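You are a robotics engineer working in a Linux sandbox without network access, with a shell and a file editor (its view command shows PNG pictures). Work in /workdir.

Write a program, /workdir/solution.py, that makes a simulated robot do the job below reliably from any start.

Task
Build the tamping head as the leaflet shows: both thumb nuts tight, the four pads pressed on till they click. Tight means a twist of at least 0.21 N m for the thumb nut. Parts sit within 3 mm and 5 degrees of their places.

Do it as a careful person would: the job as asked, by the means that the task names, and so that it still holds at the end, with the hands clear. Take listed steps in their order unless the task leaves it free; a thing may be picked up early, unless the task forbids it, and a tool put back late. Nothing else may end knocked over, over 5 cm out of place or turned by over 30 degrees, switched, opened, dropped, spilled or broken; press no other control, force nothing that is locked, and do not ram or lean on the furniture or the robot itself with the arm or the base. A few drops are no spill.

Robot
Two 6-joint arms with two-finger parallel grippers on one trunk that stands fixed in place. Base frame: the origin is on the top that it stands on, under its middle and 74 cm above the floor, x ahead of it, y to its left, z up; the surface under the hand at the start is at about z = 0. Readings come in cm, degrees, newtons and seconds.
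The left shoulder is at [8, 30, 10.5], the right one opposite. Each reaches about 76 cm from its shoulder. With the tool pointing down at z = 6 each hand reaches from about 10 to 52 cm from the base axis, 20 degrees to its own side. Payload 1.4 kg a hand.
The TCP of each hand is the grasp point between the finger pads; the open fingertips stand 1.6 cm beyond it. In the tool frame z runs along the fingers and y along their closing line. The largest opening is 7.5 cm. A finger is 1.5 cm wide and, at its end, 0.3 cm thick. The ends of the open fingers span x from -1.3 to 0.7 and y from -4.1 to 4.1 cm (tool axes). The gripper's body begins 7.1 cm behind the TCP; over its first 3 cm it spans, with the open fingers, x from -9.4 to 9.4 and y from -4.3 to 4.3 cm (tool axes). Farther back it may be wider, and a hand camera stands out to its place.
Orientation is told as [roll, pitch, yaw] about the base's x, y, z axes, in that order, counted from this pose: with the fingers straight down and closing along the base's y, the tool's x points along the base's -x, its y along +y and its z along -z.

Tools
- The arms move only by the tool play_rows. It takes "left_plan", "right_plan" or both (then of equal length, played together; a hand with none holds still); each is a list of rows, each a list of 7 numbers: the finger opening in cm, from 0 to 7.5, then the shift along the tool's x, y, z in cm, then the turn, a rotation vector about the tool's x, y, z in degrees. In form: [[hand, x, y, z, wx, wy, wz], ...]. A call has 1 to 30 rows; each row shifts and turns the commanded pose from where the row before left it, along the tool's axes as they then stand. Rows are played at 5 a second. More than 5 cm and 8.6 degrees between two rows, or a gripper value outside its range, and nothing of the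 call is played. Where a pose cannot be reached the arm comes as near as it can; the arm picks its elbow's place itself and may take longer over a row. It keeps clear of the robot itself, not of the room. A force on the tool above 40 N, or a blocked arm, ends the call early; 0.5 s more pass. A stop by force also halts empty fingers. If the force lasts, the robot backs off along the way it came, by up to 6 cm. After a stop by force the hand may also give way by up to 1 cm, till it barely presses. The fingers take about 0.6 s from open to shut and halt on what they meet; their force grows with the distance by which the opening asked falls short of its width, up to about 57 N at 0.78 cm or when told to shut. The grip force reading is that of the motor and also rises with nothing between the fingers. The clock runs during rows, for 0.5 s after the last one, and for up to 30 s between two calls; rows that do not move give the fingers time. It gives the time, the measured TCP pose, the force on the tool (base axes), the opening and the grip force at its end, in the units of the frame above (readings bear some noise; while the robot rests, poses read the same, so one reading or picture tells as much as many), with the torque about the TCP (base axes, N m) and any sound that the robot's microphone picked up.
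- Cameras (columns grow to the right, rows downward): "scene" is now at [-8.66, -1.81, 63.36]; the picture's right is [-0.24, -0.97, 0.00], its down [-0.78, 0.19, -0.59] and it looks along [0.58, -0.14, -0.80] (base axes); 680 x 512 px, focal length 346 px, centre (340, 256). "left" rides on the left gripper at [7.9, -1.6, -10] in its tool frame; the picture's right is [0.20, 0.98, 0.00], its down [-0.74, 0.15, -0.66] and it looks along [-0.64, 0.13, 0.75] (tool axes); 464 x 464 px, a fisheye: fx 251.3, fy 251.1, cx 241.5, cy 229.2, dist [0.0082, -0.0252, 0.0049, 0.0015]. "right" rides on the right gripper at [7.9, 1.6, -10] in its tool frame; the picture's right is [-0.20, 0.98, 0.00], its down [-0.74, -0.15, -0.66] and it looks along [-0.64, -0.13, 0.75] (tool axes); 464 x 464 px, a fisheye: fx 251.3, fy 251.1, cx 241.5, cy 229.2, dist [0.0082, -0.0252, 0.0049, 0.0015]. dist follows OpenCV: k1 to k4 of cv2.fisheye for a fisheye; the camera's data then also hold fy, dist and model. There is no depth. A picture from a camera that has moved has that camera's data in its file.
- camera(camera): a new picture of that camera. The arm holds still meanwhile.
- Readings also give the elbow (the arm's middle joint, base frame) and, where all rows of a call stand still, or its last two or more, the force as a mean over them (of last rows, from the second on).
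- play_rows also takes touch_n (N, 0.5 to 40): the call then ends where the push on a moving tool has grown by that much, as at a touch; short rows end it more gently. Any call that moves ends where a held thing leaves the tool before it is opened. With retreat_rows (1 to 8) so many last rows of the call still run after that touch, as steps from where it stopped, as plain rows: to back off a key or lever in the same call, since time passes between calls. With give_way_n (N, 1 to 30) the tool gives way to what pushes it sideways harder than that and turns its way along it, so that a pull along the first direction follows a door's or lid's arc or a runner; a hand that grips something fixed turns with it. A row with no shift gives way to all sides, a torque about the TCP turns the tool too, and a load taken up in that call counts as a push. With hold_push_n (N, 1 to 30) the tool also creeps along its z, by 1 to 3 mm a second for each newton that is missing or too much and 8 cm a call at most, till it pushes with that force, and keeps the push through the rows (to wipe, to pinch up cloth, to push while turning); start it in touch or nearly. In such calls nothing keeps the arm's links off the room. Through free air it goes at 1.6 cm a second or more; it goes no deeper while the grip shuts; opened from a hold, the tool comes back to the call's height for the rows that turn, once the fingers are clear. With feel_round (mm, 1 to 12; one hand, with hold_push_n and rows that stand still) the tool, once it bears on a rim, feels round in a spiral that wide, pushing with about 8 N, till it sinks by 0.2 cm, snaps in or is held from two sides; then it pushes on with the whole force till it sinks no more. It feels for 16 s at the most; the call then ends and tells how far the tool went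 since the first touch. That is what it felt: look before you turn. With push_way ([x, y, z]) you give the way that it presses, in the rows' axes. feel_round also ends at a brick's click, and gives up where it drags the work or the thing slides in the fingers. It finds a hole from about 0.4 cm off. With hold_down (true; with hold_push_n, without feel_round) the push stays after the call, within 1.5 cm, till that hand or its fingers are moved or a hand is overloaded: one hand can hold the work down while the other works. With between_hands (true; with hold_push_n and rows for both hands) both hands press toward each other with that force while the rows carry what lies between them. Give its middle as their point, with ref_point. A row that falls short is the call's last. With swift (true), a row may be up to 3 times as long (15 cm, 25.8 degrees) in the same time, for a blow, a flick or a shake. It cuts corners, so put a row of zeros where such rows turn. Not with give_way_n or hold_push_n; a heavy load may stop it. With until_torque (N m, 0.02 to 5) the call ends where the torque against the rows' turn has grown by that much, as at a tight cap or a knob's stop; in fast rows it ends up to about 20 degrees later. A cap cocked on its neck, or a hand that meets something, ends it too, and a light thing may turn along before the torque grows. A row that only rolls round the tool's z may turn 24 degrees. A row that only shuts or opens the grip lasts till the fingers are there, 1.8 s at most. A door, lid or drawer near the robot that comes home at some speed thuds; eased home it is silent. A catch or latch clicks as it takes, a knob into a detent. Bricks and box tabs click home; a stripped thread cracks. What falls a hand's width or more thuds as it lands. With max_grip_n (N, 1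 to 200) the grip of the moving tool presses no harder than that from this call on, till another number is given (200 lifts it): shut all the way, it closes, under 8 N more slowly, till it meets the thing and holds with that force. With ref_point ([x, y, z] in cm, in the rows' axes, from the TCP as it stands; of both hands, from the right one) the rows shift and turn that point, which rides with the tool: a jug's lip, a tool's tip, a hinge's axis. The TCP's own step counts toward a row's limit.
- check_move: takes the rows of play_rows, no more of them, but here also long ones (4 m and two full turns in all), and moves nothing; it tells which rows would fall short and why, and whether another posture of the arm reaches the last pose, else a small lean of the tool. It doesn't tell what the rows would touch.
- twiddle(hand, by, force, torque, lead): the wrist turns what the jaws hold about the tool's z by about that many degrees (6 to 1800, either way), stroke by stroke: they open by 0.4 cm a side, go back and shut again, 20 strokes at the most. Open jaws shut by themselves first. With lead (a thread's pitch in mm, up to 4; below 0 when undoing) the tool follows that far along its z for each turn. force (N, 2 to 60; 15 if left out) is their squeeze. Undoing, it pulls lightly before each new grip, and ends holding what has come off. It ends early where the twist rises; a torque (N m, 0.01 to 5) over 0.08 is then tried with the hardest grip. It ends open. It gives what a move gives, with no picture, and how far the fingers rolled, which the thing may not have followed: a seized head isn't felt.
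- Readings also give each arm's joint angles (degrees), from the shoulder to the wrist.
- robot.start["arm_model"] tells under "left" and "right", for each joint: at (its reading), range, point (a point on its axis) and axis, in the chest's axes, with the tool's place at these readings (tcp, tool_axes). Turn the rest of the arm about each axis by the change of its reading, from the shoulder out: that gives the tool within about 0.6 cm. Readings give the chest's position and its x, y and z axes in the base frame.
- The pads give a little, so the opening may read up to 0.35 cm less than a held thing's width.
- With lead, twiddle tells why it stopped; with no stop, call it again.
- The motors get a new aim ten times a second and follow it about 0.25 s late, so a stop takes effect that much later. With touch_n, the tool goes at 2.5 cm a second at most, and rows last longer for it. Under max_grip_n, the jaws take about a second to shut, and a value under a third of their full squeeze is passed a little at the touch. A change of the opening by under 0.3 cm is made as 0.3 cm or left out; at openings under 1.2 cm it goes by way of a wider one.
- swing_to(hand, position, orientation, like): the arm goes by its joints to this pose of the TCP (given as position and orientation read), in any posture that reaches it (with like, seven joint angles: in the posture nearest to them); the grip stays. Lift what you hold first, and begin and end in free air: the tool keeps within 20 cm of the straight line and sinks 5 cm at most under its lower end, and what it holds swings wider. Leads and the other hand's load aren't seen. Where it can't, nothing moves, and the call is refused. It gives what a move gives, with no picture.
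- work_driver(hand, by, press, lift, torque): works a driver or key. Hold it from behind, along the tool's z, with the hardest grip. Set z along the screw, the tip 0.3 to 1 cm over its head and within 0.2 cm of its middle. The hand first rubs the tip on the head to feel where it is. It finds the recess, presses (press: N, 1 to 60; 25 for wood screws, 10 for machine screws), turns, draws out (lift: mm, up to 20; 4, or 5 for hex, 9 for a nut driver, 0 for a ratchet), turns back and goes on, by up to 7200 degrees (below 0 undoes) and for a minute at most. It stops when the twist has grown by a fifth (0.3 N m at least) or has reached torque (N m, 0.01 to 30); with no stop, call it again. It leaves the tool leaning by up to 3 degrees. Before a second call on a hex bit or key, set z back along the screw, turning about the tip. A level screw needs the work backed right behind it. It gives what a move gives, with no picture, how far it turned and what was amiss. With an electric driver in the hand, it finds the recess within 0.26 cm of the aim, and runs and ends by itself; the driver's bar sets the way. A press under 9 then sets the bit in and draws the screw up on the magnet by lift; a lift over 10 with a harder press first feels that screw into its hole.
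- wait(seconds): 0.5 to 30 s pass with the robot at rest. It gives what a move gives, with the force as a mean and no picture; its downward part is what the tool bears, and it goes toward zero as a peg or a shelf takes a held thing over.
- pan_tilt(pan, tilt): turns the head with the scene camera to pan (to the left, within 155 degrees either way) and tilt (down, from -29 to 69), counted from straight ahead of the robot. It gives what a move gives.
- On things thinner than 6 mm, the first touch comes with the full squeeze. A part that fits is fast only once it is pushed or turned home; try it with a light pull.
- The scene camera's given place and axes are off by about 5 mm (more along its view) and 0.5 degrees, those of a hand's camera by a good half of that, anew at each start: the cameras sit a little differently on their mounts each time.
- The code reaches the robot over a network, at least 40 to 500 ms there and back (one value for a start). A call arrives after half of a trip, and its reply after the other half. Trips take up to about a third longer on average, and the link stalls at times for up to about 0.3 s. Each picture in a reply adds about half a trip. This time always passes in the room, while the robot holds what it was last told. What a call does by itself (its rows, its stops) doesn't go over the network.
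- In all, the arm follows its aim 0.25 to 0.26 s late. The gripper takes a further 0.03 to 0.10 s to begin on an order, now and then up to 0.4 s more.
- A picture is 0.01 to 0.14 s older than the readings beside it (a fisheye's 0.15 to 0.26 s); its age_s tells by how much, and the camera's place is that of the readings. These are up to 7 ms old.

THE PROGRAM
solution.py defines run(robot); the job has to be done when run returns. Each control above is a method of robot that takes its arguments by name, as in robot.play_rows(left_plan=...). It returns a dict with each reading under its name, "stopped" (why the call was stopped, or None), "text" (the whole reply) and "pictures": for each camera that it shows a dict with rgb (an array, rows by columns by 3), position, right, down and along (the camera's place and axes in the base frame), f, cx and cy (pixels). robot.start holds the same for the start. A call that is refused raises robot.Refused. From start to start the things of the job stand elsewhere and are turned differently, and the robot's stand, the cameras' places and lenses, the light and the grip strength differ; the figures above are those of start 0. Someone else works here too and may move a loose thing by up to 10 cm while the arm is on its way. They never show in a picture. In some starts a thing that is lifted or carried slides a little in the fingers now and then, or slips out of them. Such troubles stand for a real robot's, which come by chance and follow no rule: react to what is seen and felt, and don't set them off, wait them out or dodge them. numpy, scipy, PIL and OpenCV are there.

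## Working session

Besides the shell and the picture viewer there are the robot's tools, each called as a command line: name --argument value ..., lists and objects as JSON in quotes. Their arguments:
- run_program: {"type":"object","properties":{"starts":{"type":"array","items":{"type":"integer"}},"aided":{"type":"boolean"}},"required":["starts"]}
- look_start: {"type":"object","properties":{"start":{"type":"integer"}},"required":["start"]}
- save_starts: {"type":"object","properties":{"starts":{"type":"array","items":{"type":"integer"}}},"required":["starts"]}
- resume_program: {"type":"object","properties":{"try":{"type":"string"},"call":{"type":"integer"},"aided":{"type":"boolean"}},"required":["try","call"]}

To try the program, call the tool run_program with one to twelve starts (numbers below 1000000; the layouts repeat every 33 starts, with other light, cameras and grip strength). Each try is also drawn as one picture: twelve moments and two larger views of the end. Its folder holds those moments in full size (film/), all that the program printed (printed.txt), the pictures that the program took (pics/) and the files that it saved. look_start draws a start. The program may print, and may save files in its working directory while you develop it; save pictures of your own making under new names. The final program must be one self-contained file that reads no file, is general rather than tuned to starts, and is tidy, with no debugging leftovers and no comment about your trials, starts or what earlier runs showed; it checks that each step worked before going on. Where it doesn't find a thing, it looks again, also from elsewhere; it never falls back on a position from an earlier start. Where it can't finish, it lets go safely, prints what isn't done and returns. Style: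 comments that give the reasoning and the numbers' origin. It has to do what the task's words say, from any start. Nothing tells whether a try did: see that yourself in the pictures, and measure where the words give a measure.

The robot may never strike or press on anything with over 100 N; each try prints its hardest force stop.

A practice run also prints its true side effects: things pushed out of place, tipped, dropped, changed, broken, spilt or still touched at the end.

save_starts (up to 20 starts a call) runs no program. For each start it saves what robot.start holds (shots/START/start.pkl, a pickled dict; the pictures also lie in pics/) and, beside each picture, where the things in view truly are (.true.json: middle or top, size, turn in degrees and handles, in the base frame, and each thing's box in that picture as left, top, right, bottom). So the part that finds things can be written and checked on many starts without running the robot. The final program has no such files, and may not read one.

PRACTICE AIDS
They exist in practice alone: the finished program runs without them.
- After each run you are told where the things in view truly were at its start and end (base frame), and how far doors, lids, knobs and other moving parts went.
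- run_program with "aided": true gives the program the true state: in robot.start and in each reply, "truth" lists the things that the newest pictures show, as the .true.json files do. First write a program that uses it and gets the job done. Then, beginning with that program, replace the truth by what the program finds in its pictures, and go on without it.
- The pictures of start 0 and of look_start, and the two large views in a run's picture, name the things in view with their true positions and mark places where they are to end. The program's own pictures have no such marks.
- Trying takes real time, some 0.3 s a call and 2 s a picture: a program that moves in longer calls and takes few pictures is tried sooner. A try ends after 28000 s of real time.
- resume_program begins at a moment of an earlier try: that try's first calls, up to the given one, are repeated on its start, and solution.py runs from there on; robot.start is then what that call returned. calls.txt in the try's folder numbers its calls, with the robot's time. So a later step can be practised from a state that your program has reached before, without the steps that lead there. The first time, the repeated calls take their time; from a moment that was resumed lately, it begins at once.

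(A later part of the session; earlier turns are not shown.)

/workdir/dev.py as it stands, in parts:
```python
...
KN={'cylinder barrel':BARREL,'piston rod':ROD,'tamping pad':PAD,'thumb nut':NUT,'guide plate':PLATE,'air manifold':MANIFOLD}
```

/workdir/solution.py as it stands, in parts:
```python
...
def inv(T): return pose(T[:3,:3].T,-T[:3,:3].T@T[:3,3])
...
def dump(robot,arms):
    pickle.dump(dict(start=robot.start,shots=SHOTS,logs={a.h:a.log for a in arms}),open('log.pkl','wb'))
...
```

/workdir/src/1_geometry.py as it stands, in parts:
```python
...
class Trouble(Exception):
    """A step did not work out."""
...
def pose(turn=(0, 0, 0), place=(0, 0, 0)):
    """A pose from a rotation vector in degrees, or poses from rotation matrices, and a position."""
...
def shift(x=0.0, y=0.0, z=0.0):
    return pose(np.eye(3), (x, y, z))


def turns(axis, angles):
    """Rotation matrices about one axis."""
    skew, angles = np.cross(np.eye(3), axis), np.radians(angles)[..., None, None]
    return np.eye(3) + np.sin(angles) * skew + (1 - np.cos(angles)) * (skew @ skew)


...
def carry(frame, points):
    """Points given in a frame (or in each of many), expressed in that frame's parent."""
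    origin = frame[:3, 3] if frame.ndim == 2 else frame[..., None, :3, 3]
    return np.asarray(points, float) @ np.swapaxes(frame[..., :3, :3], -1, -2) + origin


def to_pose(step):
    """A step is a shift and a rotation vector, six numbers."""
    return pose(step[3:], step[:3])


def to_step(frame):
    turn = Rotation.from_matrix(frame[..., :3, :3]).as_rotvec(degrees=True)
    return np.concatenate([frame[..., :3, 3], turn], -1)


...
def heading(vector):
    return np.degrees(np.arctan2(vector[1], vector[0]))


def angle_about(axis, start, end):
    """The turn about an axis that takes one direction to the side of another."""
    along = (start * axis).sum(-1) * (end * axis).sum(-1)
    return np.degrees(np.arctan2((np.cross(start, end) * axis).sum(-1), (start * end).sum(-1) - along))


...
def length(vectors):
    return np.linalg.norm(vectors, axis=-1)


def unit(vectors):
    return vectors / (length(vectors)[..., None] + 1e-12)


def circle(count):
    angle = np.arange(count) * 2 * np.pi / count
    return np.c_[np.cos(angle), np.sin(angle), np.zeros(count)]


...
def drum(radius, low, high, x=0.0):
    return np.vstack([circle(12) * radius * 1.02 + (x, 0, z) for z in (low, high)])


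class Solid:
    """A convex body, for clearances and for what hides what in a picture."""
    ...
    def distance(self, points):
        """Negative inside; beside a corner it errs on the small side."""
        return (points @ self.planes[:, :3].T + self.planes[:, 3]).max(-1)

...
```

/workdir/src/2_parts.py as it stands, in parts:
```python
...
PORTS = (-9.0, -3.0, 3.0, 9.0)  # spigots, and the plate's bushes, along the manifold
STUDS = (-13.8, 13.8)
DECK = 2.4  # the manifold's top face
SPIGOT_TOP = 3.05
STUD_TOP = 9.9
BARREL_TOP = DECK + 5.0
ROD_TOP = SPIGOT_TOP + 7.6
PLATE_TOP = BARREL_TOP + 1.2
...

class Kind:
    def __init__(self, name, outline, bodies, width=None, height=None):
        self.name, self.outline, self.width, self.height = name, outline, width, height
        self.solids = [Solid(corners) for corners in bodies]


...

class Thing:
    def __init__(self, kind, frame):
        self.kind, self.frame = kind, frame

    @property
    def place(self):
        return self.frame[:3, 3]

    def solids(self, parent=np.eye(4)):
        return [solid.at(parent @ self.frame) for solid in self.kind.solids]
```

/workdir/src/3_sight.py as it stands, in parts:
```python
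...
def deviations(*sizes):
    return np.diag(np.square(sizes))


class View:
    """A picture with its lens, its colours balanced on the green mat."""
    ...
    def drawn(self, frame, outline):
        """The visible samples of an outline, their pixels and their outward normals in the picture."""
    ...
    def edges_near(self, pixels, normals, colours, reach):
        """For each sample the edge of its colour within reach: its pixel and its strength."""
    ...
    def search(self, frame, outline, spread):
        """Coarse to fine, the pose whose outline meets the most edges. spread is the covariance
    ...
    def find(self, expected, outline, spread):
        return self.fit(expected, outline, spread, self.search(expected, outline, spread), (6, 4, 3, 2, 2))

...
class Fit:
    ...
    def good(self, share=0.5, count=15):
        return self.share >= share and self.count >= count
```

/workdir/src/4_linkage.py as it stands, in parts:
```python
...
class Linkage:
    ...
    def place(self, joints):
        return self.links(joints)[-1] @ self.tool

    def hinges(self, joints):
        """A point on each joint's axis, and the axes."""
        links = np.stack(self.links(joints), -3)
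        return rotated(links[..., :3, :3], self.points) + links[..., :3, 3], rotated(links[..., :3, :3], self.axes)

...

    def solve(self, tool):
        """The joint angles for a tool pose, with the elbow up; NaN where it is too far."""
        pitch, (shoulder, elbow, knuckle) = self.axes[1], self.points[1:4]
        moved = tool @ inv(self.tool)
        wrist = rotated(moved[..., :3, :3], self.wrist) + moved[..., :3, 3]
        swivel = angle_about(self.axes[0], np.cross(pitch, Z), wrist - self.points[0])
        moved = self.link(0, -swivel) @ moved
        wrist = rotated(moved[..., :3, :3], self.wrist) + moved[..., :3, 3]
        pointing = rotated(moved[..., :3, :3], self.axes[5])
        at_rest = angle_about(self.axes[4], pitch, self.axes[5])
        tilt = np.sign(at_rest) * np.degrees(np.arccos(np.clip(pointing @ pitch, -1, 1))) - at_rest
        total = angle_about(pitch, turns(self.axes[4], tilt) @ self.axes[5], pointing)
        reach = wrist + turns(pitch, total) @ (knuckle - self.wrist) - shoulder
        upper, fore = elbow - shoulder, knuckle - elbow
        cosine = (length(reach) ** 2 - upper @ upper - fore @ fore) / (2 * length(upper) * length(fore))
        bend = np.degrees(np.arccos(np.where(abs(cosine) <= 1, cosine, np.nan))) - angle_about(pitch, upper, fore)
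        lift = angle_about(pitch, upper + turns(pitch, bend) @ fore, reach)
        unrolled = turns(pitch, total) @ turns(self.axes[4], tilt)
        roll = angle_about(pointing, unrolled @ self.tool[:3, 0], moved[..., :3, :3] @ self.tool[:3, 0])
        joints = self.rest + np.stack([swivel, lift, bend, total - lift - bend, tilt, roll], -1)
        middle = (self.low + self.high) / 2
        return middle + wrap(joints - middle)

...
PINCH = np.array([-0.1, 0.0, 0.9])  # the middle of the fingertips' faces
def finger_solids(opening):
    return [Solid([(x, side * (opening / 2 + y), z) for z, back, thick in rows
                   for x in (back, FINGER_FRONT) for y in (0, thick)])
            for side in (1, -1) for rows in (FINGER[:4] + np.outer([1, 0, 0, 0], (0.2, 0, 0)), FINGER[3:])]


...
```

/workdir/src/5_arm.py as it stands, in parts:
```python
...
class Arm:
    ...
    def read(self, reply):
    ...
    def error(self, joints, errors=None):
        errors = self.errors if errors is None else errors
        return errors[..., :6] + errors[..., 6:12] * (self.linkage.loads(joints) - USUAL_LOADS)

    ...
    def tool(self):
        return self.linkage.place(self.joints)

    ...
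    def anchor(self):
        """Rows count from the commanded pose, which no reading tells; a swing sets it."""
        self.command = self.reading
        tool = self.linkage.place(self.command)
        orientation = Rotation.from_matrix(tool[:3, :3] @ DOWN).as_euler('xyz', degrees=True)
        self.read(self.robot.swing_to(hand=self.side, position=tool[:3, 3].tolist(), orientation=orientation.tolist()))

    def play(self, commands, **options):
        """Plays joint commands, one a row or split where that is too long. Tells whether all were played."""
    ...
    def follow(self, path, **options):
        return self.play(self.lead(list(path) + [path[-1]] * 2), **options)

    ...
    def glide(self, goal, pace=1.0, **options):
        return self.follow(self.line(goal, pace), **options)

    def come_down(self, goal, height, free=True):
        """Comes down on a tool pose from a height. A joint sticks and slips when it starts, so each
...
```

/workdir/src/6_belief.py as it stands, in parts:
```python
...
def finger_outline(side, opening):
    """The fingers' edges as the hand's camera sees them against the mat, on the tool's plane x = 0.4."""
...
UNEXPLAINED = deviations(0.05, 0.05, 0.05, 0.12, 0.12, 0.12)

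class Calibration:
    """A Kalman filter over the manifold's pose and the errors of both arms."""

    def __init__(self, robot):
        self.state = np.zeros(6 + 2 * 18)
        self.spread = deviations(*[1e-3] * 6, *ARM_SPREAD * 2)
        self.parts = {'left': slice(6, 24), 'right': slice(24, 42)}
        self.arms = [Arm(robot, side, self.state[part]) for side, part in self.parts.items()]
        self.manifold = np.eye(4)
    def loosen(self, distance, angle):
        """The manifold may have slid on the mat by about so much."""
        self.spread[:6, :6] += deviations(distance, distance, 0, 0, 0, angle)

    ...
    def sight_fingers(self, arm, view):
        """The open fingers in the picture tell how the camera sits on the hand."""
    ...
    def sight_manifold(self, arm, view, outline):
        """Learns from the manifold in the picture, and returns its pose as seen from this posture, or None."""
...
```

```bash
cd /workdir && cat > t.py <<'EOF'
from dev import *
class R: pass
for s in (5,10,20,30):
    L=pickle.load(open(f'runs/006_start{s}/log.pkl','rb'));r=R();r.start=L['start']
    tr=[t for t in json.load(open(f'shots/{s}/pics/000_scene.true.json'))['things'] if t['name']=='air manifold'][0]
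    M=pose((0,0,tr['yaw']),(*tr['centre'][:2],0));print(s,tr['centre'],tr['yaw'])
    def view(C,sh):
        a=C.arms[sh['h']=='right'];a.reading=sh['q'];a.command=sh['c'];a.gap=7.5
        v=View(sh['pic']);v.frame=a.tool@a.mount;v.blockers=[x.at(a.tool) for x in finger_solids(7.5)];return a,v
    for h in('left','right'):
      for fing in (0,1):
        C=Calibration(r);C.manifold=M.copy();C.loosen(1.0,1);done=not fing
        for i,sh in enumerate(L['shots']):
            if sh['h']!=h: continue
            a,v=view(C,sh)
            if not done: done=C.sight_fingers(a,v)
            f=C.sight_manifold(a,v,manifold_outline)
        c=a.linkage.points[0,:2];d=C.manifold[:2,3]-c;d0=M[:2,3]-c
        print(' ',h,fing,'dr %.2f daz %.2f dyaw %.2f'%(length(d)-length(d0),heading(d)-heading(d0),to_step(inv(M)@C.manifold)[5]),a.errors[:6],a.errors[7:11],a.errors[12:],np.sqrt(np.diag(C.spread))[C.parts[h]][[1,2,3,12,13,14]])
EOF
python t.py
```

```text
5 [32.8, -5.9, 5.0] -87.0
  left 0 dr 0.82 daz 0.48 dyaw -0.40 [ 0.67  0.53 -0.63 -2.75  0.17 -1.08] [ 0.07  0.4  -0.28 -0.15] [-0.23  0.08  0.29  0.28  0.12  0.26] [0.42 0.46 0.24 0.08 0.1  0.14]
  left 1 dr 0.78 daz 0.63 dyaw -0.29 [ 0.6   0.58 -0.76 -2.63  0.27 -0.95] [ 0.07  0.39 -0.23  0.  ] [-0.15  0.04  0.28  0.22 -0.04  0.29] [0.33 0.46 0.2  0.05 0.04 0.04]
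  right 0 dr -0.23 daz -0.34 dyaw -0.13 [-0.15  1.21 -0.71  0.72  0.93 -2.91] [-0.09 -0.03 -0.3   0.02] [ 0.17 -0.22 -0.15 -0.3   0.06 -0.18] [0.32 0.39 0.26 0.08 0.09 0.13]
  right 1 dr -0.29 daz -0.33 dyaw -0.08 [-0.04  0.45 -0.65  0.96  1.05 -2.68] [-0.02  0.1  -0.07 -0.1 ] [ 0.13 -0.39  0.2  -0.2   0.22 -0.33] [0.25 0.33 0.17 0.05 0.04 0.05]
10 [30.8, -0.5, 5.0] -89.0
  left 0 dr 0.62 daz -0.04 dyaw -0.27 [-0.14 -0.25 -0.03 -1.52 -1.49  1.39] [ 0.07  0.14  0.14 -0.08] [-0.24  0.11 -0.09  0.17  0.57  0.58] [0.34 0.41 0.25 0.08 0.09 0.12]
  left 1 dr 0.65 daz 0.18 dyaw -0.12 [-0.22  0.05 -0.2  -1.5  -1.36  1.65] [0.06 0.1  0.12 0.01] [-0.11  0.13 -0.18  0.09  0.34  0.66] [0.28 0.38 0.18 0.05 0.04 0.04]
  right 0 dr -0.10 daz 1.15 dyaw -0.05 [-0.34  0.51  0.17  1.26 -0.63  3.08] [ 0.02  0.22 -0.33  0.15] [ 0.18 -0.04  0.57 -0.41 -0.26 -0.17] [0.36 0.44 0.26 0.08 0.09 0.13]
  right 1 dr -0.20 daz 1.15 dyaw -0.10 [-0.24  0.02  0.55  1.27 -0.49  3.42] [ 0.06  0.25 -0.31  0.03] [ 0.08 -0.04  0.7  -0.36 -0.03 -0.22] [0.29 0.39 0.17 0.05 0.04 0.04]
20 [33.5, 0.1, 5.0] -92.0
  left 0 dr 0.69 daz 0.07 dyaw -0.16 [ 0.61 -0.82  0.13 -1.82  0.38  2.1 ] [0.12 0.24 0.13 0.01] [-0.09  0.11 -0.09  0.01  0.39  0.31] [0.38 0.44 0.26 0.08 0.1  0.13]
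  left 1 dr 0.70 daz 0.33 dyaw 0.04 [ 0.42 -0.46  0.22 -2.02  0.44  2.25] [0.1  0.16 0.03 0.09] [ 0.01  0.24 -0.29 -0.04  0.22  0.35] [0.32 0.42 0.19 0.05 0.04 0.04]
  right 0 dr 0.03 daz 0.23 dyaw 0.14 [ 0.17  0.22 -0.05  0.3   1.07  0.56] [0.08 0.21 0.06 0.06] [ 0.02 -0.56  0.24 -0.33 -0.11 -0.11] [0.4  0.47 0.23 0.08 0.08 0.12]
  right 1 dr -0.01 daz 0.28 dyaw 0.14 [0.27 0.14 0.12 0.28 1.13 0.73] [ 0.09  0.19  0.02 -0.04] [-0.04 -0.53  0.25 -0.33  0.   -0.12] [0.32 0.43 0.17 0.05 0.04 0.04]
30 [33.0, -5.2, 5.0] -84.0
  left 0 dr -0.14 daz -0.20 dyaw 0.14 [-0.86  0.23 -0.3   1.45 -0.59  0.1 ] [ 0.09  0.34  0.06 -0.18] [-0.    0.12  0.6   0.47  0.35  0.27] [0.39 0.44 0.23 0.08 0.09 0.13]
  left 1 dr -0.12 daz -0.28 dyaw 0.03 [-0.77  0.63 -0.26  1.3  -0.62  0.02] [ 0.06  0.29 -0.12 -0.15] [0.02 0.26 0.39 0.42 0.38 0.19] [0.32 0.44 0.19 0.05 0.04 0.04]
  right 0 dr 0.27 daz -0.21 dyaw 0.10 [-0.05  1.23 -0.95 -0.5  -0.61  0.08] [ 0.01  0.13 -0.18  0.1 ] [-0.27 -0.13 -0.51 -0.42  0.    0.15] [0.35 0.4  0.26 0.08 0.09 0.14]
  right 1 dr 0.17 daz -0.21 dyaw 0.03 [ 0.03  0.41 -0.86 -0.15 -0.51  0.09] [ 0.08  0.25  0.04 -0.01] [-0.24 -0.29 -0.12 -0.3  -0.11  0.22] [0.26 0.35 0.17 0.06 0.04 0.05]
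```

```bash
cd /workdir && cat > t.py <<'EOF'
from dev import *
class R: pass
for s in (5,10,20,30):
    L=pickle.load(open(f'runs/006_start{s}/log.pkl','rb'));r=R();r.start=L['start']
    tr=[t for t in json.load(open(f'shots/{s}/pics/000_scene.true.json'))['things'] if t['name']=='air manifold'][0]
    M=pose((0,0,tr['yaw']),(*tr['centre'][:2],0))
    def view(C,sh):
        a=C.arms[sh['h']=='right'];a.reading=sh['q'];a.command=sh['c'];a.gap=7.5
        v=View(sh['pic']);v.frame=a.tool@a.mount;v.blockers=[x.at(a.tool) for x in finger_solids(7.5)];return a,v
    for h in('left','right'):
      for free in (0,1):
        C=Calibration(r);C.manifold=M.copy();C.loosen(1.0,1);done=False;E=[]
        if free: C.spread[2:5,2:5]+=deviations(.4,.5,.5)
        for i,sh in enumerate(L['shots']):
            if sh['h']!=h: continue
            a,v=view(C,sh)
            if not done: done=C.sight_fingers(a,v)
            g=v.fit(C.manifold,manifold_outline,deviations(1,1,1,1,2,2),v.search(C.manifold,manifold_outline,deviations(.3,.3,.3,.3,.3,.3)))
            E.append(to_step(inv(C.manifold)@g.frame))
            f=C.sight_manifold(a,v,manifold_outline)
        E=np.array(E)[6:]
        print(s,h,free,to_step(inv(M)@C.manifold),np.sqrt(np.diag(C.spread))[2:5],'rms',np.sqrt((E**2).mean(0)),a.errors[:6])
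EOF
python t.py
```

```text
5 left 0 [ 0.37  0.85  0.   -0.   -0.   -0.29] [0. 0. 0.] rms [0.07 0.07 0.09 0.55 0.31 0.23] [ 0.6   0.58 -0.76 -2.63  0.27 -0.95]
5 left 1 [ 0.44  0.76  0.14 -0.41 -0.39 -0.15] [0.26 0.23 0.28] rms [0.07 0.07 0.08 0.38 0.29 0.22] [ 0.46  0.27 -0.43 -2.76 -0.08 -0.82]
5 right 0 [ 0.34 -0.09  0.   -0.    0.   -0.08] [0. 0. 0.] rms [0.04 0.05 0.11 0.56 0.33 0.17] [-0.04  0.45 -0.65  0.96  1.05 -2.68]
5 right 1 [ 0.29 -0.11  0.22  0.01  0.23 -0.06] [0.22 0.21 0.18] rms [0.05 0.06 0.1  0.59 0.33 0.18] [-0.05  0.11 -0.7   1.05  0.94 -2.71]
10 left 0 [ 0.43  0.5   0.   -0.    0.   -0.12] [0. 0. 0.] rms [0.08 0.05 0.12 0.4  0.27 0.23] [-0.22  0.05 -0.2  -1.5  -1.36  1.65]
10 left 1 [ 0.4   0.51  0.23 -0.   -0.   -0.1 ] [0.23 0.21 0.23] rms [0.07 0.05 0.12 0.41 0.27 0.23] [-0.23 -0.04 -0.62 -1.11 -1.32  1.64]
10 right 0 [-0.35 -0.71  0.   -0.    0.   -0.1 ] [0. 0. 0.] rms [0.05 0.07 0.13 0.34 0.33 0.2 ] [-0.24  0.02  0.55  1.27 -0.49  3.42]
10 right 1 [-0.39 -0.84  0.32 -0.47  0.39 -0.36] [0.23 0.21 0.24] rms [0.06 0.06 0.12 0.29 0.36 0.17] [-0.47 -0.13  0.18  1.8  -0.99  3.5 ]
20 left 0 [ 0.33  0.66  0.   -0.   -0.    0.04] [0. 0. 0.] rms [0.06 0.05 0.05 0.49 0.14 0.08] [ 0.42 -0.46  0.22 -2.02  0.44  2.25]
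20 left 1 [ 0.4   0.63  0.24 -0.22 -0.35  0.16] [0.24 0.23 0.24] rms [0.05 0.05 0.05 0.43 0.16 0.07] [ 0.26 -0.61  0.06 -1.8   0.14  2.32]
20 right 0 [-0.12 -0.15  0.   -0.    0.    0.14] [0. 0. 0.] rms [0.07 0.07 0.13 0.48 0.38 0.33] [0.27 0.14 0.12 0.28 1.13 0.73]
20 right 1 [-0.07 -0.43  0.01 -1.01  0.21 -0.3 ] [0.22 0.21 0.22] rms [0.05 0.07 0.11 0.46 0.41 0.3 ] [-0.06  0.36 -0.11  0.9   0.39  0.91]
30 left 0 [ 0.   -0.25  0.   -0.   -0.    0.03] [0. 0. 0.] rms [0.07 0.07 0.06 0.66 0.28 0.24] [-0.77  0.63 -0.26  1.3  -0.62  0.02]
30 left 1 [ 0.02 -0.55  0.35 -0.82 -0.46  0.31] [0.26 0.23 0.29] rms [0.05 0.06 0.06 0.44 0.25 0.23] [-0.9   0.05 -0.01  1.6  -1.18  0.32]
30 right 0 [ 0.01  0.22 -0.   -0.    0.    0.03] [0. 0. 0.] rms [0.06 0.05 0.07 0.49 0.44 0.28] [ 0.03  0.41 -0.86 -0.15 -0.51  0.09]
30 right 1 [-0.11  0.25  0.15 -0.05  0.72 -0.14] [0.21 0.21 0.17] rms [0.06 0.05 0.06 0.45 0.39 0.28] [-0.24 -0.31 -0.07 -0.68 -0.98  0.04]
```

```bash
cd /workdir && python - <<'EOF'
p='src/6_belief.py';s=open(p).read()
a=s.index('class Calibration:')
s=s[:a]+'''class SeeingArm(Arm):
    """An arm that learns its errors, and where the manifold stands for it, with a Kalman filter."""

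    def __init__(self, robot, side):
        self.state = np.zeros(6 + len(ARM_SPREAD))  # a step of the manifold, then the arm's errors
        self.spread = deviations(*[1e-3] * 6, *ARM_SPREAD)
        self.manifold = None
        self.calibrated = False
        super().__init__(robot, side, self.state[6:])

    def look(self, solids=()):
        self.play([self.command] * 2)  # a picture is up to 0.26 s old
        view = View(self.robot.camera(camera=self.side)['pictures'][self.side])
        view.frame = self.tool @ self.mount
        view.blockers = [solid.at(self.tool) for solid in finger_solids(self.gap)] + list(solids)
        return view

    def loosen(self, distance, angle):
        """The manifold may have slid on the mat by about so much."""
        self.spread[:6, :6] += deviations(distance, distance, 0, 0, 0, angle)

    def rates(self, frame, in_hand=False):
        """How a thing seems to step, in its own frame, with each unknown of the arm."""
        errors = np.eye(len(ARM_SPREAD)) * 1e-3
        joints = self.joints + self.error(self.reading, errors) * (not in_hand)
        cameras = self.linkage.place(joints) @ self.mount @ np.array([to_pose(step) for step in errors[:, 12:]])
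        return np.c_[np.zeros((6, 6)), to_step(inv(frame) @ self.tool @ self.mount @ inv(cameras) @ frame).T / 1e-3]

    def doubt(self, frame, rates, in_hand=False):
        """The covariance of where a thing seems to be."""
        camera = inv(frame) @ self.tool @ self.mount
        lever = to_step(camera @ np.array([to_pose(step) for step in np.eye(6) * 1e-3]) @ inv(camera)).T / 1e-3
        return rates @ self.spread @ rates.T + lever @ UNEXPLAINED @ lever.T * (0.1 if in_hand else 1)

    def learn(self, expected, fit, rates, doubt):
        gain = self.spread @ rates.T @ np.linalg.inv(doubt)
        self.state += gain @ to_step(inv(expected) @ fit.frame)
        self.spread -= gain @ (doubt - fit.covariance) @ gain.T
        self.spread = (self.spread + self.spread.T) / 2
        self.manifold = self.manifold @ to_pose(self.state[:6])
        self.state[:6] = 0

    def sight_fingers(self, view):
        """The open fingers in the picture tell how the camera sits on the hand."""
        tool, blockers, view.blockers = self.tool, view.blockers, []
        rates = self.rates(tool, True)
        doubt = self.doubt(tool, rates, True) + deviations(0.04, 0.03, 0.04, 0.3, 0.3, 0.3)
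        fit = view.find(tool, lambda eye: finger_outline(self.side, self.gap), doubt)
        view.blockers = blockers
        if fit.good(0.6):
            self.learn(tool, fit, rates, doubt)
            view.frame = self.tool @ self.mount
        return fit.good(0.6)

    def sight_manifold(self, view, outline):
        """Learns from the manifold in the picture. Returns its pose as seen from this posture, or None."""
        rates = self.rates(self.manifold)
        rates[:, :6] = np.eye(6)
        doubt = self.doubt(self.manifold, rates)
        fit = view.find(self.manifold, outline, doubt)
        if not fit.good(0.55, 40):
            return None
        seen = inv(view.frame) @ fit.frame
        self.learn(self.manifold, fit, rates, doubt)
        view.frame = self.tool @ self.mount
        return view.frame @ seen

    def sight(self, view, frame, outline, spread, in_hand=False):
        """Fits a thing that lies within spread of frame."""
        return view.find(frame, outline, spread + self.doubt(frame, self.rates(frame, in_hand), in_hand))
'''
open(p,'w').write(s)

p='src/2_parts.py';s=open(p).read()
a=s.index('class Kind:');b=s.index('class Thing:')
s=s[:a]+'''def column(radius, heights):
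    return [(0, 0, z, radius) for z in heights]


class Kind:
    """bodies: its convex pieces. balls: a cover of it (x, y, z, radius) for when it is carried.
    width and grip: how wide it is between the fingers, and how high above its foot they pinch it."""

    def __init__(self, name, outline, bodies, balls=(), width=None, grip=None):
        self.name, self.outline, self.balls, self.width, self.grip = name, outline, np.array(balls), width, grip
        self.solids = [Solid(corners) for corners in bodies]


MANIFOLD = Kind('manifold', manifold_outline,
                [box((-15.5, 15.5), (-2.8, 2.8), (0, DECK)), box((-9.7, 9.7), (-3.4, 3.4), (0, 1.7))]
                + [drum(0.4, DECK, STUD_TOP, x) for x in STUDS])
BARREL = Kind('barrel', barrel_outline, [drum(1.6, 0, 5.0)], column(1.8, (1.3, 2.5, 3.7)), 3.2, 3.2)
ROD = Kind('piston rod', rod_outline, [drum(1.2, 0, 1.4), drum(0.5, 1.4, 7.6)],
           column(1.3, [0.9]) + column(0.6, (2.5, 4, 5.5, 7)), 1.0, 5.7)
PLATE = Kind('guide plate', plate_outline, [box((-15.5, 15.5), (-2.2, 2.2), (0, 1.2))],
             np.c_[box(np.linspace(-15, 15, 21), (-1.6, 1.6), [0.6]), np.full(42, 0.8)], 4.4, 1.1)
NUT = Kind('thumb nut', nut_outline, [drum(1.5, 0.65, 1.7), drum(0.8, 0, 0.65)], column(1.5, [1.2]), 3.0, 1.35)
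PAD = Kind('pad', pad_outline, [drum(2.1, 1.1, 2.5), drum(1.2, 0, 1.1)], column(2.1, [1.8]), 4.2, 1.7)


'''+s[b:]
open(p,'w').write(s)
EOF
cat > src/7_plan.py <<'EOF'


# ---------------------------------------------------------------------------- planning

# The camera mast stands at the origin and leans back to the head.
MAST = [Solid(drum(6.0, 0, 3.0)), Solid(np.vstack([drum(3.2, 0, 30), drum(3.2, 60, 70, -9)]))]
TUCKED = np.array([0, -58, 131, 67, 90, 0.0])  # the hand drawn in over its shoulder
RAISED = np.array([0, -12, 78, 70, 90, 0.0])  # the hand about 30 cm ahead of its shoulder and as high
ROOMY = 4.0  # cm; more clearance than this is not told apart
LEANS = np.arange(-30, 51, 10)


def clearance(balls, solids, floor=0.0):
    """For each posture, the least gap from its balls to the solids and to a floor."""
    centres, radii = balls
    radii = np.broadcast_to(radii, centres.shape[:-1])
    gaps = np.minimum(centres[..., 2] - radii - floor, ROOMY)
    lowest, highest = centres - radii[..., None] - ROOMY, centres + radii[..., None] + ROOMY
    for solid in solids:
        near = ((highest > solid.corners.min(0)) & (lowest < solid.corners.max(0))).all(-1)
        gaps[near] = np.minimum(gaps[near], solid.distance(centres[near]) - radii[near])
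    return gaps.min(-1)


def arm_solids(arm):
    """An arm where it now is, as an obstacle for the other one."""
    centres, radii = arm.balls(arm.joints, WIDE_OPEN, arm.held)
    corners = centres[:, None] + radii[:, None, None] * np.vstack([np.eye(3), -np.eye(3)]) * 1.2
    foot = drum(6.5, 0, 16) + arm.linkage.points[0] * (1, 1, 0)
    pieces = corners[:-8], corners[-6:], np.vstack([corners[-8:-5].reshape(-1, 3), foot])
    return [Solid(piece.reshape(-1, 3)) for piece in pieces]


def grips(kind):
    """Tool poses in a part's frame, by lean and by yaw. The hand may lean about the line along
    which its fingers close: their faces stay upright, and it reaches farther and higher."""
    yaws = np.array([0, 180]) if kind is PLATE else np.arange(0, 360, 10)
    leaning = shift(z=kind.grip) @ pose(turns(Y, -LEANS) @ DOWN) @ shift(*-PINCH)
    return pose(turns(Z, yaws)) @ leaning[:, None]


def effort(arm, tools, lifts, opening, solids):
    """How awkward each tool pose is, with those straight above it; infinite where it won't do."""
    joints = arm.linkage.solve(np.stack([shift(z=lift) @ tools for lift in lifts]))
    leeway = arm.linkage.leeway(joints - arm.errors[:6]).min(0)
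    gaps = np.zeros(leeway.shape)
    reached = leeway > (2.5 if arm.calibrated else 5)
    if reached.any():
        gaps[reached] = clearance(arm.balls(joints[:, reached], opening), solids, floor=-1.2).min(0)
    cost = (np.maximum(16 - leeway, 0) / 8) ** 2 + (np.maximum(1.3 - gaps, 0) / 0.5) ** 2
    cost += np.nan_to_num((joints[0, ..., 5] / 150) ** 2 + ((joints[0, ..., 4] - 90) / 60) ** 2)
    return np.where(gaps > 0.15, cost, np.inf)


def route(arm, goal, solids):
    """Postures that lead to a goal posture with room to spare, and high over the parts on a long way."""
    start = arm.joints

    def lifted(joints):
        pitch = np.array([0, 1, 1, 1, 0, 0])
        return [joints] + [joints + (hub - joints) * share * (pitch if share < 1 else [0, 1, 1, 1, 1, 1])
                           for hub in (RAISED, TUCKED) for share in (0.25, 0.5, 0.75, 1)]

    def duration(stops):
        return abs(np.diff(stops, axis=0) * (1.5, 1.5, 1, 0.7, 0.5, 0.4)).max(1).sum()

    tries = [np.array([start, up, down, goal]) for up in lifted(start) for down in lifted(goal)]
    best, least = None, -np.inf
    for stops in sorted(tries, key=duration):
        path = np.vstack([np.linspace(a, b, int(duration([a, b]) / 3) + 2)[1:] for a, b in zip(stops, stops[1:])
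                          if duration([a, b]) > 0] or [goal[None]])
        centres, radii = arm.balls(np.vstack([start, path]), arm.opening, arm.held)
        gaps, heights = clearance((centres, radii), solids, floor=-3), (centres[..., 2] - radii).min(1)
        # Near its ends the way may be as tight and as low as they are.
        ways = [length(centres[:, 0] - centres[end, 0]) for end in (0, -1)]
        wanted = np.minimum.reduce([gaps[0] + 0.25 * ways[0], gaps[-1] + 0.25 * ways[1], 0 * gaps + 3.2])
        high = np.minimum.reduce([heights[0] + 0.4 * ways[0] - 1.5, heights[-1] + 0.4 * ways[1] - 1.5, 0 * gaps + 11])
        spare = min((gaps - wanted).min() + 0.2, (heights - high).min())
        if spare >= 0:
            return path
        if spare > least and gaps.min() > min(gaps[0], gaps[-1], 1.2) - 0.2 and heights.min() > min(*heights[[0, -1]], 3) - 0.3:
            best, least = path, spare
    if best is None:
        raise Trouble(f'there is no clear way for the {arm.side} arm')
    return best


def lookouts(arm, points, solids, count, distances):
    """Postures, unlike each other, from which the hand's camera sees all the points, with ample room."""
    draws = np.random.default_rng(0).uniform(-1, 1, (6000, 6))
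    joints = (0, 25, 70, 55, 90, 0) + draws * (25, 50, 55, 28, 35, 105)
    joints[:, 0] += arm.linkage.solve(pose(DOWN, points.mean(0) * (1, 1, 0)))[0]
    cameras = arm.linkage.place(joints) @ arm.mount
    local = carry(inv(cameras), points)
    off = np.degrees(np.arccos(unit(local)[..., 2])).max(1)
    away = length(local.mean(1))
    steep = (cameras[:, 2, 3] - points[:, 2].mean()) / away
    cost = np.maximum(off - 38, 0) / 3 + abs(away - np.clip(away, *distances)) / 4 + np.maximum(0.6 - steep, 0) * 12
    order = [i for i in np.argsort(cost)[:600] if off[i] < 50]
    balls = arm.balls(joints[order], WIDE_OPEN)
    order = np.array(order, int)[(clearance(balls, solids, floor=8) >= ROOMY) & (arm.linkage.leeway(joints[order]) > 4)]
    if not len(order):
        return []
    joints, cost = joints[order], cost[order]
    chosen = [np.argmin(cost + off[order] / 20)]
    while len(chosen) < min(count, len(joints)):
        apart = length((joints[:, None] - joints[chosen]) * (1, 1.5, 1.5, 1.5, 1.2, 0.6)).min(1)
        chosen.append(np.argmax(apart - 20 * cost))
    return joints[chosen]
EOF
python - <<'EOF'
import os;os.chdir('/workdir')
p='src/4_linkage.py';s=open(p).read()
s=s.replace('''    def solve(self, tool):''','''    def swivel_to(self, point):
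        """The first joint's angle that turns the arm towards a point."""
        return self.rest[0] + angle_about(self.axes[0], np.cross(self.axes[1], Z), point - self.points[0])

    def solve(self, tool):''')
s=s.replace("        swivel = angle_about(self.axes[0], np.cross(pitch, Z), wrist - self.points[0])\n","        swivel = self.swivel_to(wrist) - self.rest[0]\n")
open(p,'w').write(s)
p='src/7_plan.py';s=open(p).read()
s=s.replace("arm.linkage.solve(pose(DOWN, points.mean(0) * (1, 1, 0)))[0]","arm.linkage.swivel_to(points.mean(0))")
open(p,'w').write(s)
EOF
cat > t.py <<'EOF'
from dev import *
class R: pass
def truth(s):
    T={}
    for c in('scene','left','right'):
        for t in json.load(open(f'shots/{s}/pics/000_{c}.true.json'))['things']: T[tuple(t['centre'])]=Thing(KN[t['name']],pose((0,0,t['yaw']),(*t['centre'][:2],0)))
    return list(T.values())
for s in range(33):
    r=R();r.start=pickle.load(open(f'shots/{s}/start.pkl','rb'));A=[SeeingArm(r,h) for h in('left','right')]
    T=truth(s);M=[t for t in T if t.kind is MANIFOLD][0];t0=time.time()
    if s==0:
        for q in(TUCKED,RAISED): print(A[0].linkage.place(q)[:3,2:].T,A[0].linkage.hinges(q)[0][2:5])
    for a in A: a.calibrated=True
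    out=''
    fitted=[]
    for kind,xs,z,lift in((BARREL,PORTS,DECK,2.2),(ROD,PORTS,SPIGOT_TOP,5.9),(PLATE,(0,),BARREL_TOP,4.7),(NUT,STUDS,PLATE_TOP,2.8),(PAD,PORTS,ROD_TOP-1.2,2.7)):
        G=grips(kind);seats=[M.frame@shift(x,0,z) for x in xs]
        sol=MAST+M.solids()+[x for t in fitted for x in t.solids()]
        pl=np.array([[effort(a,f@G,(0,lift),kind.width+1,sol).min(1) for f in seats] for a in A])  # arm seat lean
        out+=' | '+kind.name[:3]+' '+''.join('BRL-'[int(np.isinf(pl[0,i].min()))+2*int(np.isinf(pl[1,i].min()))] for i in range(len(xs)))+' '
        if kind in(NUT,PLATE): out+=str([int(abs(LEANS[np.isfinite(pl[:,i].min(0))]).min()) if np.isfinite(pl[:,i]).any() else 99 for i in range(len(xs))])
        for t in T:
            if t.kind is not kind: continue
            sol=MAST+[x for u in T if u is not t for x in u.solids()]
            pk=np.array([effort(a,t.frame@G,(0,4),min(7.5,kind.width+2.4),sol).min(1) for a in A])
            c=(pk[:,None]+pl)
            out+= 'x' if np.isinf(pk).all() else 'r' if np.isinf(c).all() else str(np.isfinite(c).any((0,2)).sum())
        fitted+=[Thing(kind,f) for f in seats]
    pts=carry(M.frame,box((-15.5,15.5),(0,),(2.4,)))
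    print(s,out,[len(lookouts(a,pts,MAST+M.solids(),6,(15,30))) for a in A],'%.1f'%(time.time()-t0))
EOF
python t.py
```

```text
[[ 0.64  0.   -0.77]
 [19.38 29.99 16.16]] [[-14.38  29.98  24.49]
 [  7.3   29.98  37.39]
 [ 15.08  29.99  34.27]]
[[ 0.69  0.   -0.72]
 [35.99 29.99 31.44]] [[ 2.52 29.98 36.32]
 [22.46 29.99 51.77]
 [30.44 29.99 49.2 ]]
0  | bar BBBB 4444 | pis BBBR 4r44 | gui B [0]1 | thu BR [0, 0]22 | pad BBBB 4444 [6, 6] 0.9
1  | bar RBBB 4444 | pis RRRR 4444 | gui R [10]1 | thu RR [0, 10]22 | pad RBBB 4444 [6, 6] 1.0
2  | bar BBBB 4444 | pis BBBR 44r3 | gui R [0]1 | thu BR [10, 0]22 | pad BBBB 4444 [6, 6] 0.9
3  | bar BBBB 4444 | pis LBBB 4444 | gui B [0]1 | thu LB [0, 0]22 | pad BBBB 4444 [6, 6] 1.0
4  | bar BBBB 4444 | pis LLBB 44r4 | gui L [0]1 | thu LB [10, 0]22 | pad BBBB 4444 [6, 6] 1.0Traceback (most recent call last):
  File "/workdir/t.py", line 10, in <module>
    T=truth(s);M=[t for t in T if t.kind is MANIFOLD][0];t0=time.time()
  File "/workdir/t.py", line 6, in truth
    for t in json.load(open(f'shots/{s}/pics/000_{c}.true.json'))['things']: T[tuple(t['centre'])]=Thing(KN[t['name']],pose((0,0,t['yaw']),(*t['centre'][:2],0)))
                                                                                                         ~~^^^^^^^^^^^
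KeyError: 'piston holder'
```

```bash
cd /workdir && cat >> dev.py <<'EOF'

def truth(s):
    T={}
    for c in('scene','left','right'):
        for t in json.load(open(f'/workdir/shots/{s}/pics/000_{c}.true.json'))['things']:
            if t['name'] in KN: T[tuple(t['centre'])]=Thing(KN[t['name']],pose((0,0,t['yaw']),(*t['centre'][:2],0)))
    return list(T.values())
EOF
sed -i '3,7d' t.py && python t.py | tail -28
```

```text
5  | bar BBBB 4444 | pis BBBB 444 | gui B [10]1 | thu BR [0, 0]22 | pad BBBB 4444 [6, 6] 0.9
6  | bar BBBB 4444 | pis BBBB 4444 | gui B [10]1 | thu BB [0, 0]22 | pad BBBB 4444 [6, 6] 1.0
7  | bar BBBB 4444 | pis BBRR 4422 | gui R [0]1 | thu BR [10, 0]22 | pad BBBB 4444 [6, 6] 1.0
8  | bar BBBB 444 | pis LLBB 4444 | gui L [0]1 | thu LB [10, 0]22 | pad BBBB 4444 [6, 6] 0.9
9  | bar BBBB 4444 | pis LLLB 444x | gui L [0]1 | thu LB [10, 0]22 | pad LBBB 4444 [6, 6] 0.8
10  | bar BBBB 4444 | pis BBBB 4444 | gui B [10]1 | thu BB [0, 0]22 | pad BBBB 4444 [6, 6] 1.0
11  | bar BBBB 4444 | pis LBBB 4444 | gui B [0]1 | thu LB [0, 0]22 | pad BBBB 4444 [6, 6] 1.0
12  | bar BBBB 4444 | pis BBBB 444 | gui B [10]1 | thu LB [0, 0]22 | pad BBBB 4444 [6, 6] 0.9
13  | bar BBBB 4444 | pis LLBB 4r4x | gui B [0]1 | thu LB [10, 0]22 | pad BBBB 4444 [6, 6] 0.9
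14  | bar BBBB 4444 | pis LBBB r4x4 | gui B [0]1 | thu LB [0, 0]22 | pad BBBB 4444 [6, 6] 0.9
15  | bar BBBB x4x4 | pis BBBB 4444 | gui B [0]1 | thu BL [0, 0]22 | pad BBBB 4444 [6, 6] 1.0
16  | bar BBBB 4444 | pis BBBB 4444 | gui B [0]1 | thu BB [0, 0]22 | pad BBBB 4444 [6, 6] 1.4
17  | bar BBBB 4444 | pis RRBB 2444 | gui R [0]1 | thu RB [0, 0]22 | pad RBBB 4444 [6, 6] 1.1
18  | bar BBBB 4444 | pis LLBB 4444 | gui B [10]1 | thu LB [0, 10]21 | pad BBBB 4444 [6, 6] 1.0
19  | bar BBBB 4444 | pis RBBB 3433 | gui L [30]1 | thu RB [0, 0]22 | pad BBBB 4444 [6, 6] 1.0
20  | bar BBBB 4444 | pis BBBB 4444 | gui B [10]1 | thu BB [0, 0]22 | pad BBBB 4444 [6, 6] 1.0
21  | bar BBBB 4444 | pis LBBB 4444 | gui B [0]1 | thu LB [0, 0]12 | pad BBBB 4444 [6, 6] 1.0
22  | bar BBBB 4444 | pis RRBB 4444 | gui B [0]1 | thu RB [0, 0]r | pad BBBB x444 [6, 6] 0.9
23  | bar BBBB 4444 | pis LBBB 44r4 | gui B [0]1 | thu LB [0, 0]22 | pad BBBB 4444 [6, 6] 1.1
24  | bar BBBB 44x4 | pis LBBB 44r4 | gui B [0]1 | thu LB [0, 0]22 | pad BBBB 4444 [6, 6] 0.9
25  | bar BBBB 4444 | pis BBBB 4444 | gui B [0]1 | thu LB [0, 0]22 | pad BBBB 4444 [6, 6] 1.0
26  | bar BBBB 4444 | pis BRRR 4441 | gui R [10]1 | thu BR [10, 0]22 | pad BBBB 4444 [6, 6] 1.1
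27  | bar BBBR 4444 | pis BRRR 4444 | gui R [0]1 | thu BR [0, 0]22 | pad BBBR 4444 [6, 6] 1.1
28  | bar BBBB 4444 | pis BRRR 1444 | gui R [0]1 | thu BR [0, 0]22 | pad BBBR 444 [6, 6] 0.9
29  | bar BBBB 4444 | pis BBBB 4444 | gui B [0]x | thu LB [0, 0]22 | pad BBBB 4444 [6, 6] 1.2
30  | bar BBBB 4444 | pis BBBB 4444 | gui B [10]1 | thu BR [0, 0]22 | pad BBBB 4444 [6, 6] 1.1
31  | bar BBBB 4444 | pis BBBB 4444 | gui B [10]1 | thu LB [0, 0]21 | pad BBBB 4444 [6, 6] 1.0
32  | bar BBBB 4444 | pis BBBB 4444 | gui R [20]1 | thu BL [0, 10]21 | pad BBBB 4444 [6, 6] 1.0
```

```bash
cd /workdir && sed -i 's/TUCKED = np.array(\[0, -58, 131, 67, 90, 0.0\])/TUCKED = np.array([0, -60, 122, 76, 90, 0.0])/' src/7_plan.py && cat > src/9_job.py <<'EOF'


# ---------------------------------------------------------------------------- the job

def standing(spread, turn=0.01):
    """The covariance of a thing that stands flat on the mat."""
    return deviations(spread, spread, 0.02, 0.1, 0.1, turn)


def upright(frame):
    return pose((0, 0, heading(frame[:3, 0])), frame[:3, 3])


class Job:
    def __init__(self, robot):
        self.robot = robot
        self.arms = [SeeingArm(robot, side) for side in ('left', 'right')]
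        self.loose = []  # parts on the mat
        self.fitted = []  # parts on the manifold, in its frame
        self.furniture = list(MAST)

    # ---- what is where

    def solids(self, arm, without=None, manifold=None):
        manifold = arm.manifold if manifold is None else manifold
        things = [(thing, np.eye(4)) for thing in self.loose]
        if manifold is not None:
            things += [(thing, manifold) for thing in [Thing(MANIFOLD, np.eye(4))] + self.fitted]
        return [solid for thing, parent in things if thing is not without for solid in thing.solids(parent)]

    def obstacles(self, arm, without=None):
        other = self.arms[arm is self.arms[0]]
        return self.solids(arm, without) + self.furniture + arm_solids(other)

    # ---- getting about

    def travel(self, arm, goal):
        if not arm.follow(route(arm, goal, self.obstacles(arm))):
            raise Trouble(f'the {arm.side} arm was stopped on its way')

    def park(self, arm, outward=25):
        aside = np.sign(arm.linkage.points[0, 1]) * outward
        swivel = arm.linkage.swivel_to(arm.linkage.points[0] + turns(Z, aside) @ X)
        self.travel(arm, np.r_[swivel, TUCKED[1:]])

    def calibrate(self, arm):
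        ends = carry(arm.manifold, box((-15.5, 15.5), [0], [DECK]))
        fingers, seen = False, 0
        for joints in lookouts(arm, ends, self.obstacles(arm), 7, (15, 28)):
            self.travel(arm, joints)
            view = arm.look(self.solids(arm))
            fingers = fingers or arm.sight_fingers(view)
            seen += self.sight_work(arm, view) is not None
        if not fingers or seen < 4:
            raise Trouble(f'the {arm.side} camera does not make out the manifold')
        arm.calibrated = True

    def sight_work(self, arm, view):
        own = [solid.at(arm.manifold) for solid in MANIFOLD.solids]
        everything = view.blockers
        view.blockers = [solid for solid in everything if not any(np.allclose(solid.corners[:2], o.corners[:2], atol=0.5) for o in own)]
        seen = arm.sight_manifold(view, manifold_outline)
        view.blockers = everything
        return seen
EOF
cat > tail.py <<'EOF'


# ======== development harness
import pickle, time, traceback
np.set_printoptions(precision=2, suppress=True, linewidth=170)
LOG = dict(calls=[], views=[], marks={})
KINDS = {k.name: k for k in (MANIFOLD, BARREL, ROD, PLATE, NUT, PAD)}
class Rec:
    def __init__(s, robot): s._r = robot; s.n = 0; s.start = robot.start; s.Refused = robot.Refused
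    def __getattr__(s, k):
        f = getattr(s._r, k)
        def g(**kw):
            r = f(**kw); s.n += 1
            LOG['calls'].append((s.n, k, kw, {a: b for a, b in r.items() if a not in ('pictures', 'truth')}))
            if k == 'camera': s.pic = r['pictures'][kw['camera']]
            odd = [l for l in r['text'].split('\n') if l and not l.startswith(('time', 'left', 'right', 'chest', 'head'))]
            if odd and k != 'camera': print('  #%d %s' % (s.n, k), ' | '.join(odd)[:260])
            return r
        return g
_look = SeeingArm.look
def look(self, *a, **k):
    v = _look(self, *a, **k)
    v.rec = dict(n=self.robot.n, side=self.side, pic=self.robot.pic, tool=self.tool, mount=self.mount, gap=self.gap, fits=[],
                 manifold=self.manifold, held=self.held and (self.held.kind.name, self.held.frame))
    LOG['views'].append(v.rec); return v
SeeingArm.look = look
_find = View.find
def find(self, expected, outline, spread):
    f = _find(self, expected, outline, spread)
    if hasattr(self, 'rec'):
        e, p, n = self.drawn(f.frame, outline)
        ok = np.zeros(0, bool)
        if len(e):
            q, st = self.edges_near(p, n, e[:, 9:], 2); ok = (st > 1) & (abs(((q - p) * n).sum(1)) < 1)
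        self.rec['fits'].append(dict(name=outline.__name__, camera=self.frame, expected=expected, spread=spread, frame=f.frame, cov=f.covariance, share=f.share, count=f.count, px=p, ok=ok,
                                     blockers=[(b.corners, b.planes) for b in self.blockers]))
    return f
View.find = find
def th(t): return t and (t.kind.name, t.frame.copy())
def mark(job, name):
    LOG['marks'][name] = dict(n=job.robot.n, start=job.robot.start, loose=[th(t) for t in job.loose], fitted=[th(t) for t in job.fitted], furniture=[s.corners for s in job.furniture],
        arms=[dict(state=a.state.copy(), spread=a.spread.copy(), manifold=a.manifold, calibrated=a.calibrated, band=a.band.copy(), opening=a.opening, command=a.command, reading=a.reading, gap=a.gap, held=th(a.held)) for a in job.arms])
    print('MARK', name, 'call', job.robot.n)
def restore(robot, folder, name):
    m = pickle.load(open('/workdir/runs/%s/log.pkl' % folder, 'rb'))['marks'][name]
    robot.start = m['start']; robot.n = m['n']; job = Job(robot); T = lambda t: t and Thing(KINDS[t[0]], t[1])
    job.loose, job.fitted, job.furniture = [T(t) for t in m['loose']], [T(t) for t in m['fitted']], [Solid(c) for c in m['furniture']]
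    for a, d in zip(job.arms, m['arms']):
        a.state[:] = d.pop('state'); d['held'] = T(d['held']); a.__dict__.update(d)
    return job
def run(robot):
    robot = Rec(robot); t = time.time()
    try: main(robot)
    except Exception: print(traceback.format_exc()[-1500:])
    print('calls', robot.n, 'real %.0f' % (time.time() - t))
    pickle.dump(LOG, open('log.pkl', 'wb'))
EOF
cat > build.sh <<'EOF'
#!/bin/bash
# build.sh -> final solution.py ; build.sh exp.py -> with the dev harness and an experiment
cd /workdir; cat src/[0-9]*.py > solution.py
if [ -n "$1" ]; then cat tail.py "$@" >> solution.py; fi
python -m py_compile solution.py
EOF
chmod +x build.sh
cat >> dev.py <<'EOF'
def load(run):
    return pickle.load(open(glob.glob(f'/workdir/runs/{run}*/log.pkl')[0],'rb'))
def asview(r,k=-1):
    v=View(r['pic']);f=r['fits'][k] if r['fits'] else None
    v.frame=f['camera'] if f else r['tool']@r['mount']
    if f: v.blockers=[Solid(*b) for b in f['blockers']]
    return v
def show(r,ks=None,size=300,span=None,dots=True):
    """a recorded view with its recorded fits; ks: which fits to zoom on (None: whole picture)"""
    im=View(r['pic']).image;F=r['fits'] if ks is None else [r['fits'][k] for k in ks]
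    P=np.vstack([f['px'] for f in F]+[np.zeros((0,2))])
    if ks is None or not len(P): c=np.array([232,232.]);span=464
    else: c=(P.min(0)+P.max(0))/2;span=span or (P.max(0)-P.min(0)).max()*1.3+10
    k=size/span;A=np.array([[k,0,size/2-k*c[0]],[0,k,size/2-k*c[1]]]);im=np.clip(cv2.warpAffine(im,A,(size,size),flags=cv2.INTER_CUBIC),0,255).astype(np.uint8)
    for f in F if dots else []:
        for q,o in zip(f['px'],f['ok']): cv2.circle(im,tuple(np.int32((q@A[:,:2].T+A[:,2])*16)),14,(0,255,0) if o else (255,0,0),-1,cv2.LINE_AA,4)
    cv2.putText(im,str(r['n']),(2,12),0,.4,(255,255,0));return im
EOF
cat > e1.py <<'EOF'
import json
def stub(job,s):
    KN={'cylinder barrel':BARREL,'piston rod':ROD,'tamping pad':PAD,'thumb nut':NUT,'guide plate':PLATE,'air manifold':MANIFOLD}
    for t in json.load(open(f'/workdir/shots/{s}/pics/000_scene.true.json'))['things']:
        T=Thing(KN[t['name']],pose((0,0,t['yaw']),(*t['centre'][:2],0)))
        if T.kind is MANIFOLD:
            for a in job.arms: a.manifold=T.frame.copy();a.loosen(.8,1.2)
        else: job.loose.append(T)
    job.furniture+= [Solid(box((54,75),(-39,7),(0,27))),Solid(box((33,41),(5,26),(0,1.8)))]
def main(robot):
    job=Job(robot);stub(job,0)
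    for a in job.arms: a.anchor();job.park(a)
    for pan in (-30,30):
        robot.pan_tilt(pan=pan,tilt=60);robot.camera(camera='scene')
    for a in job.arms:
        job.calibrate(a);job.park(a);print(a.side,a.errors,to_step(a.manifold))
    mark(job,'cal')
    # calibrated close-ups of every kind
    for kind in (BARREL,ROD,PLATE,NUT,PAD):
        a=job.arms[kind not in (BARREL,ROD)]
        t=min([t for t in job.loose if t.kind is kind],key=lambda t:abs(length(t.place-a.linkage.points[0])-27))
        if kind is PLATE: job.park(job.arms[0])
        G=t.frame@grips(kind);c=effort(a,G,(0,3.5,7),7.5,job.obstacles(a,t))
        for li in (3,6,1):
            if np.isinf(c[li]).all(): continue
            k=np.argmin(c[li]+(np.random.rand(c.shape[1])*1.0));g=grips(kind)[li,k]
            for lift in (7,3.5,0.4):
                goal=shift(z=lift)@t.frame@g
                if lift==7: job.travel(a,a.linkage.solve(goal))
                else: a.come_down(goal,1.5)
                e=to_step(inv(goal)@a.tool)
                v=a.look(job.solids(a,t));f=a.sight(v,t.frame,kind.outline,standing(.4,1 if kind is PLATE else .01))
                print(kind.name,LEANS[li],lift,'arr',e,'fit',to_step(inv(t.frame)@f.frame),'%.2f %d'%(f.share,f.count))
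                if f.good(.35): t.frame=upright(f.frame);t.frame[2,3]=0
            a.glide(shift(z=7)@t.frame@g)
    job.park(a);print([a.band for a in job.arms])
EOF
./build.sh e1.py
```

```text
(no output)
```

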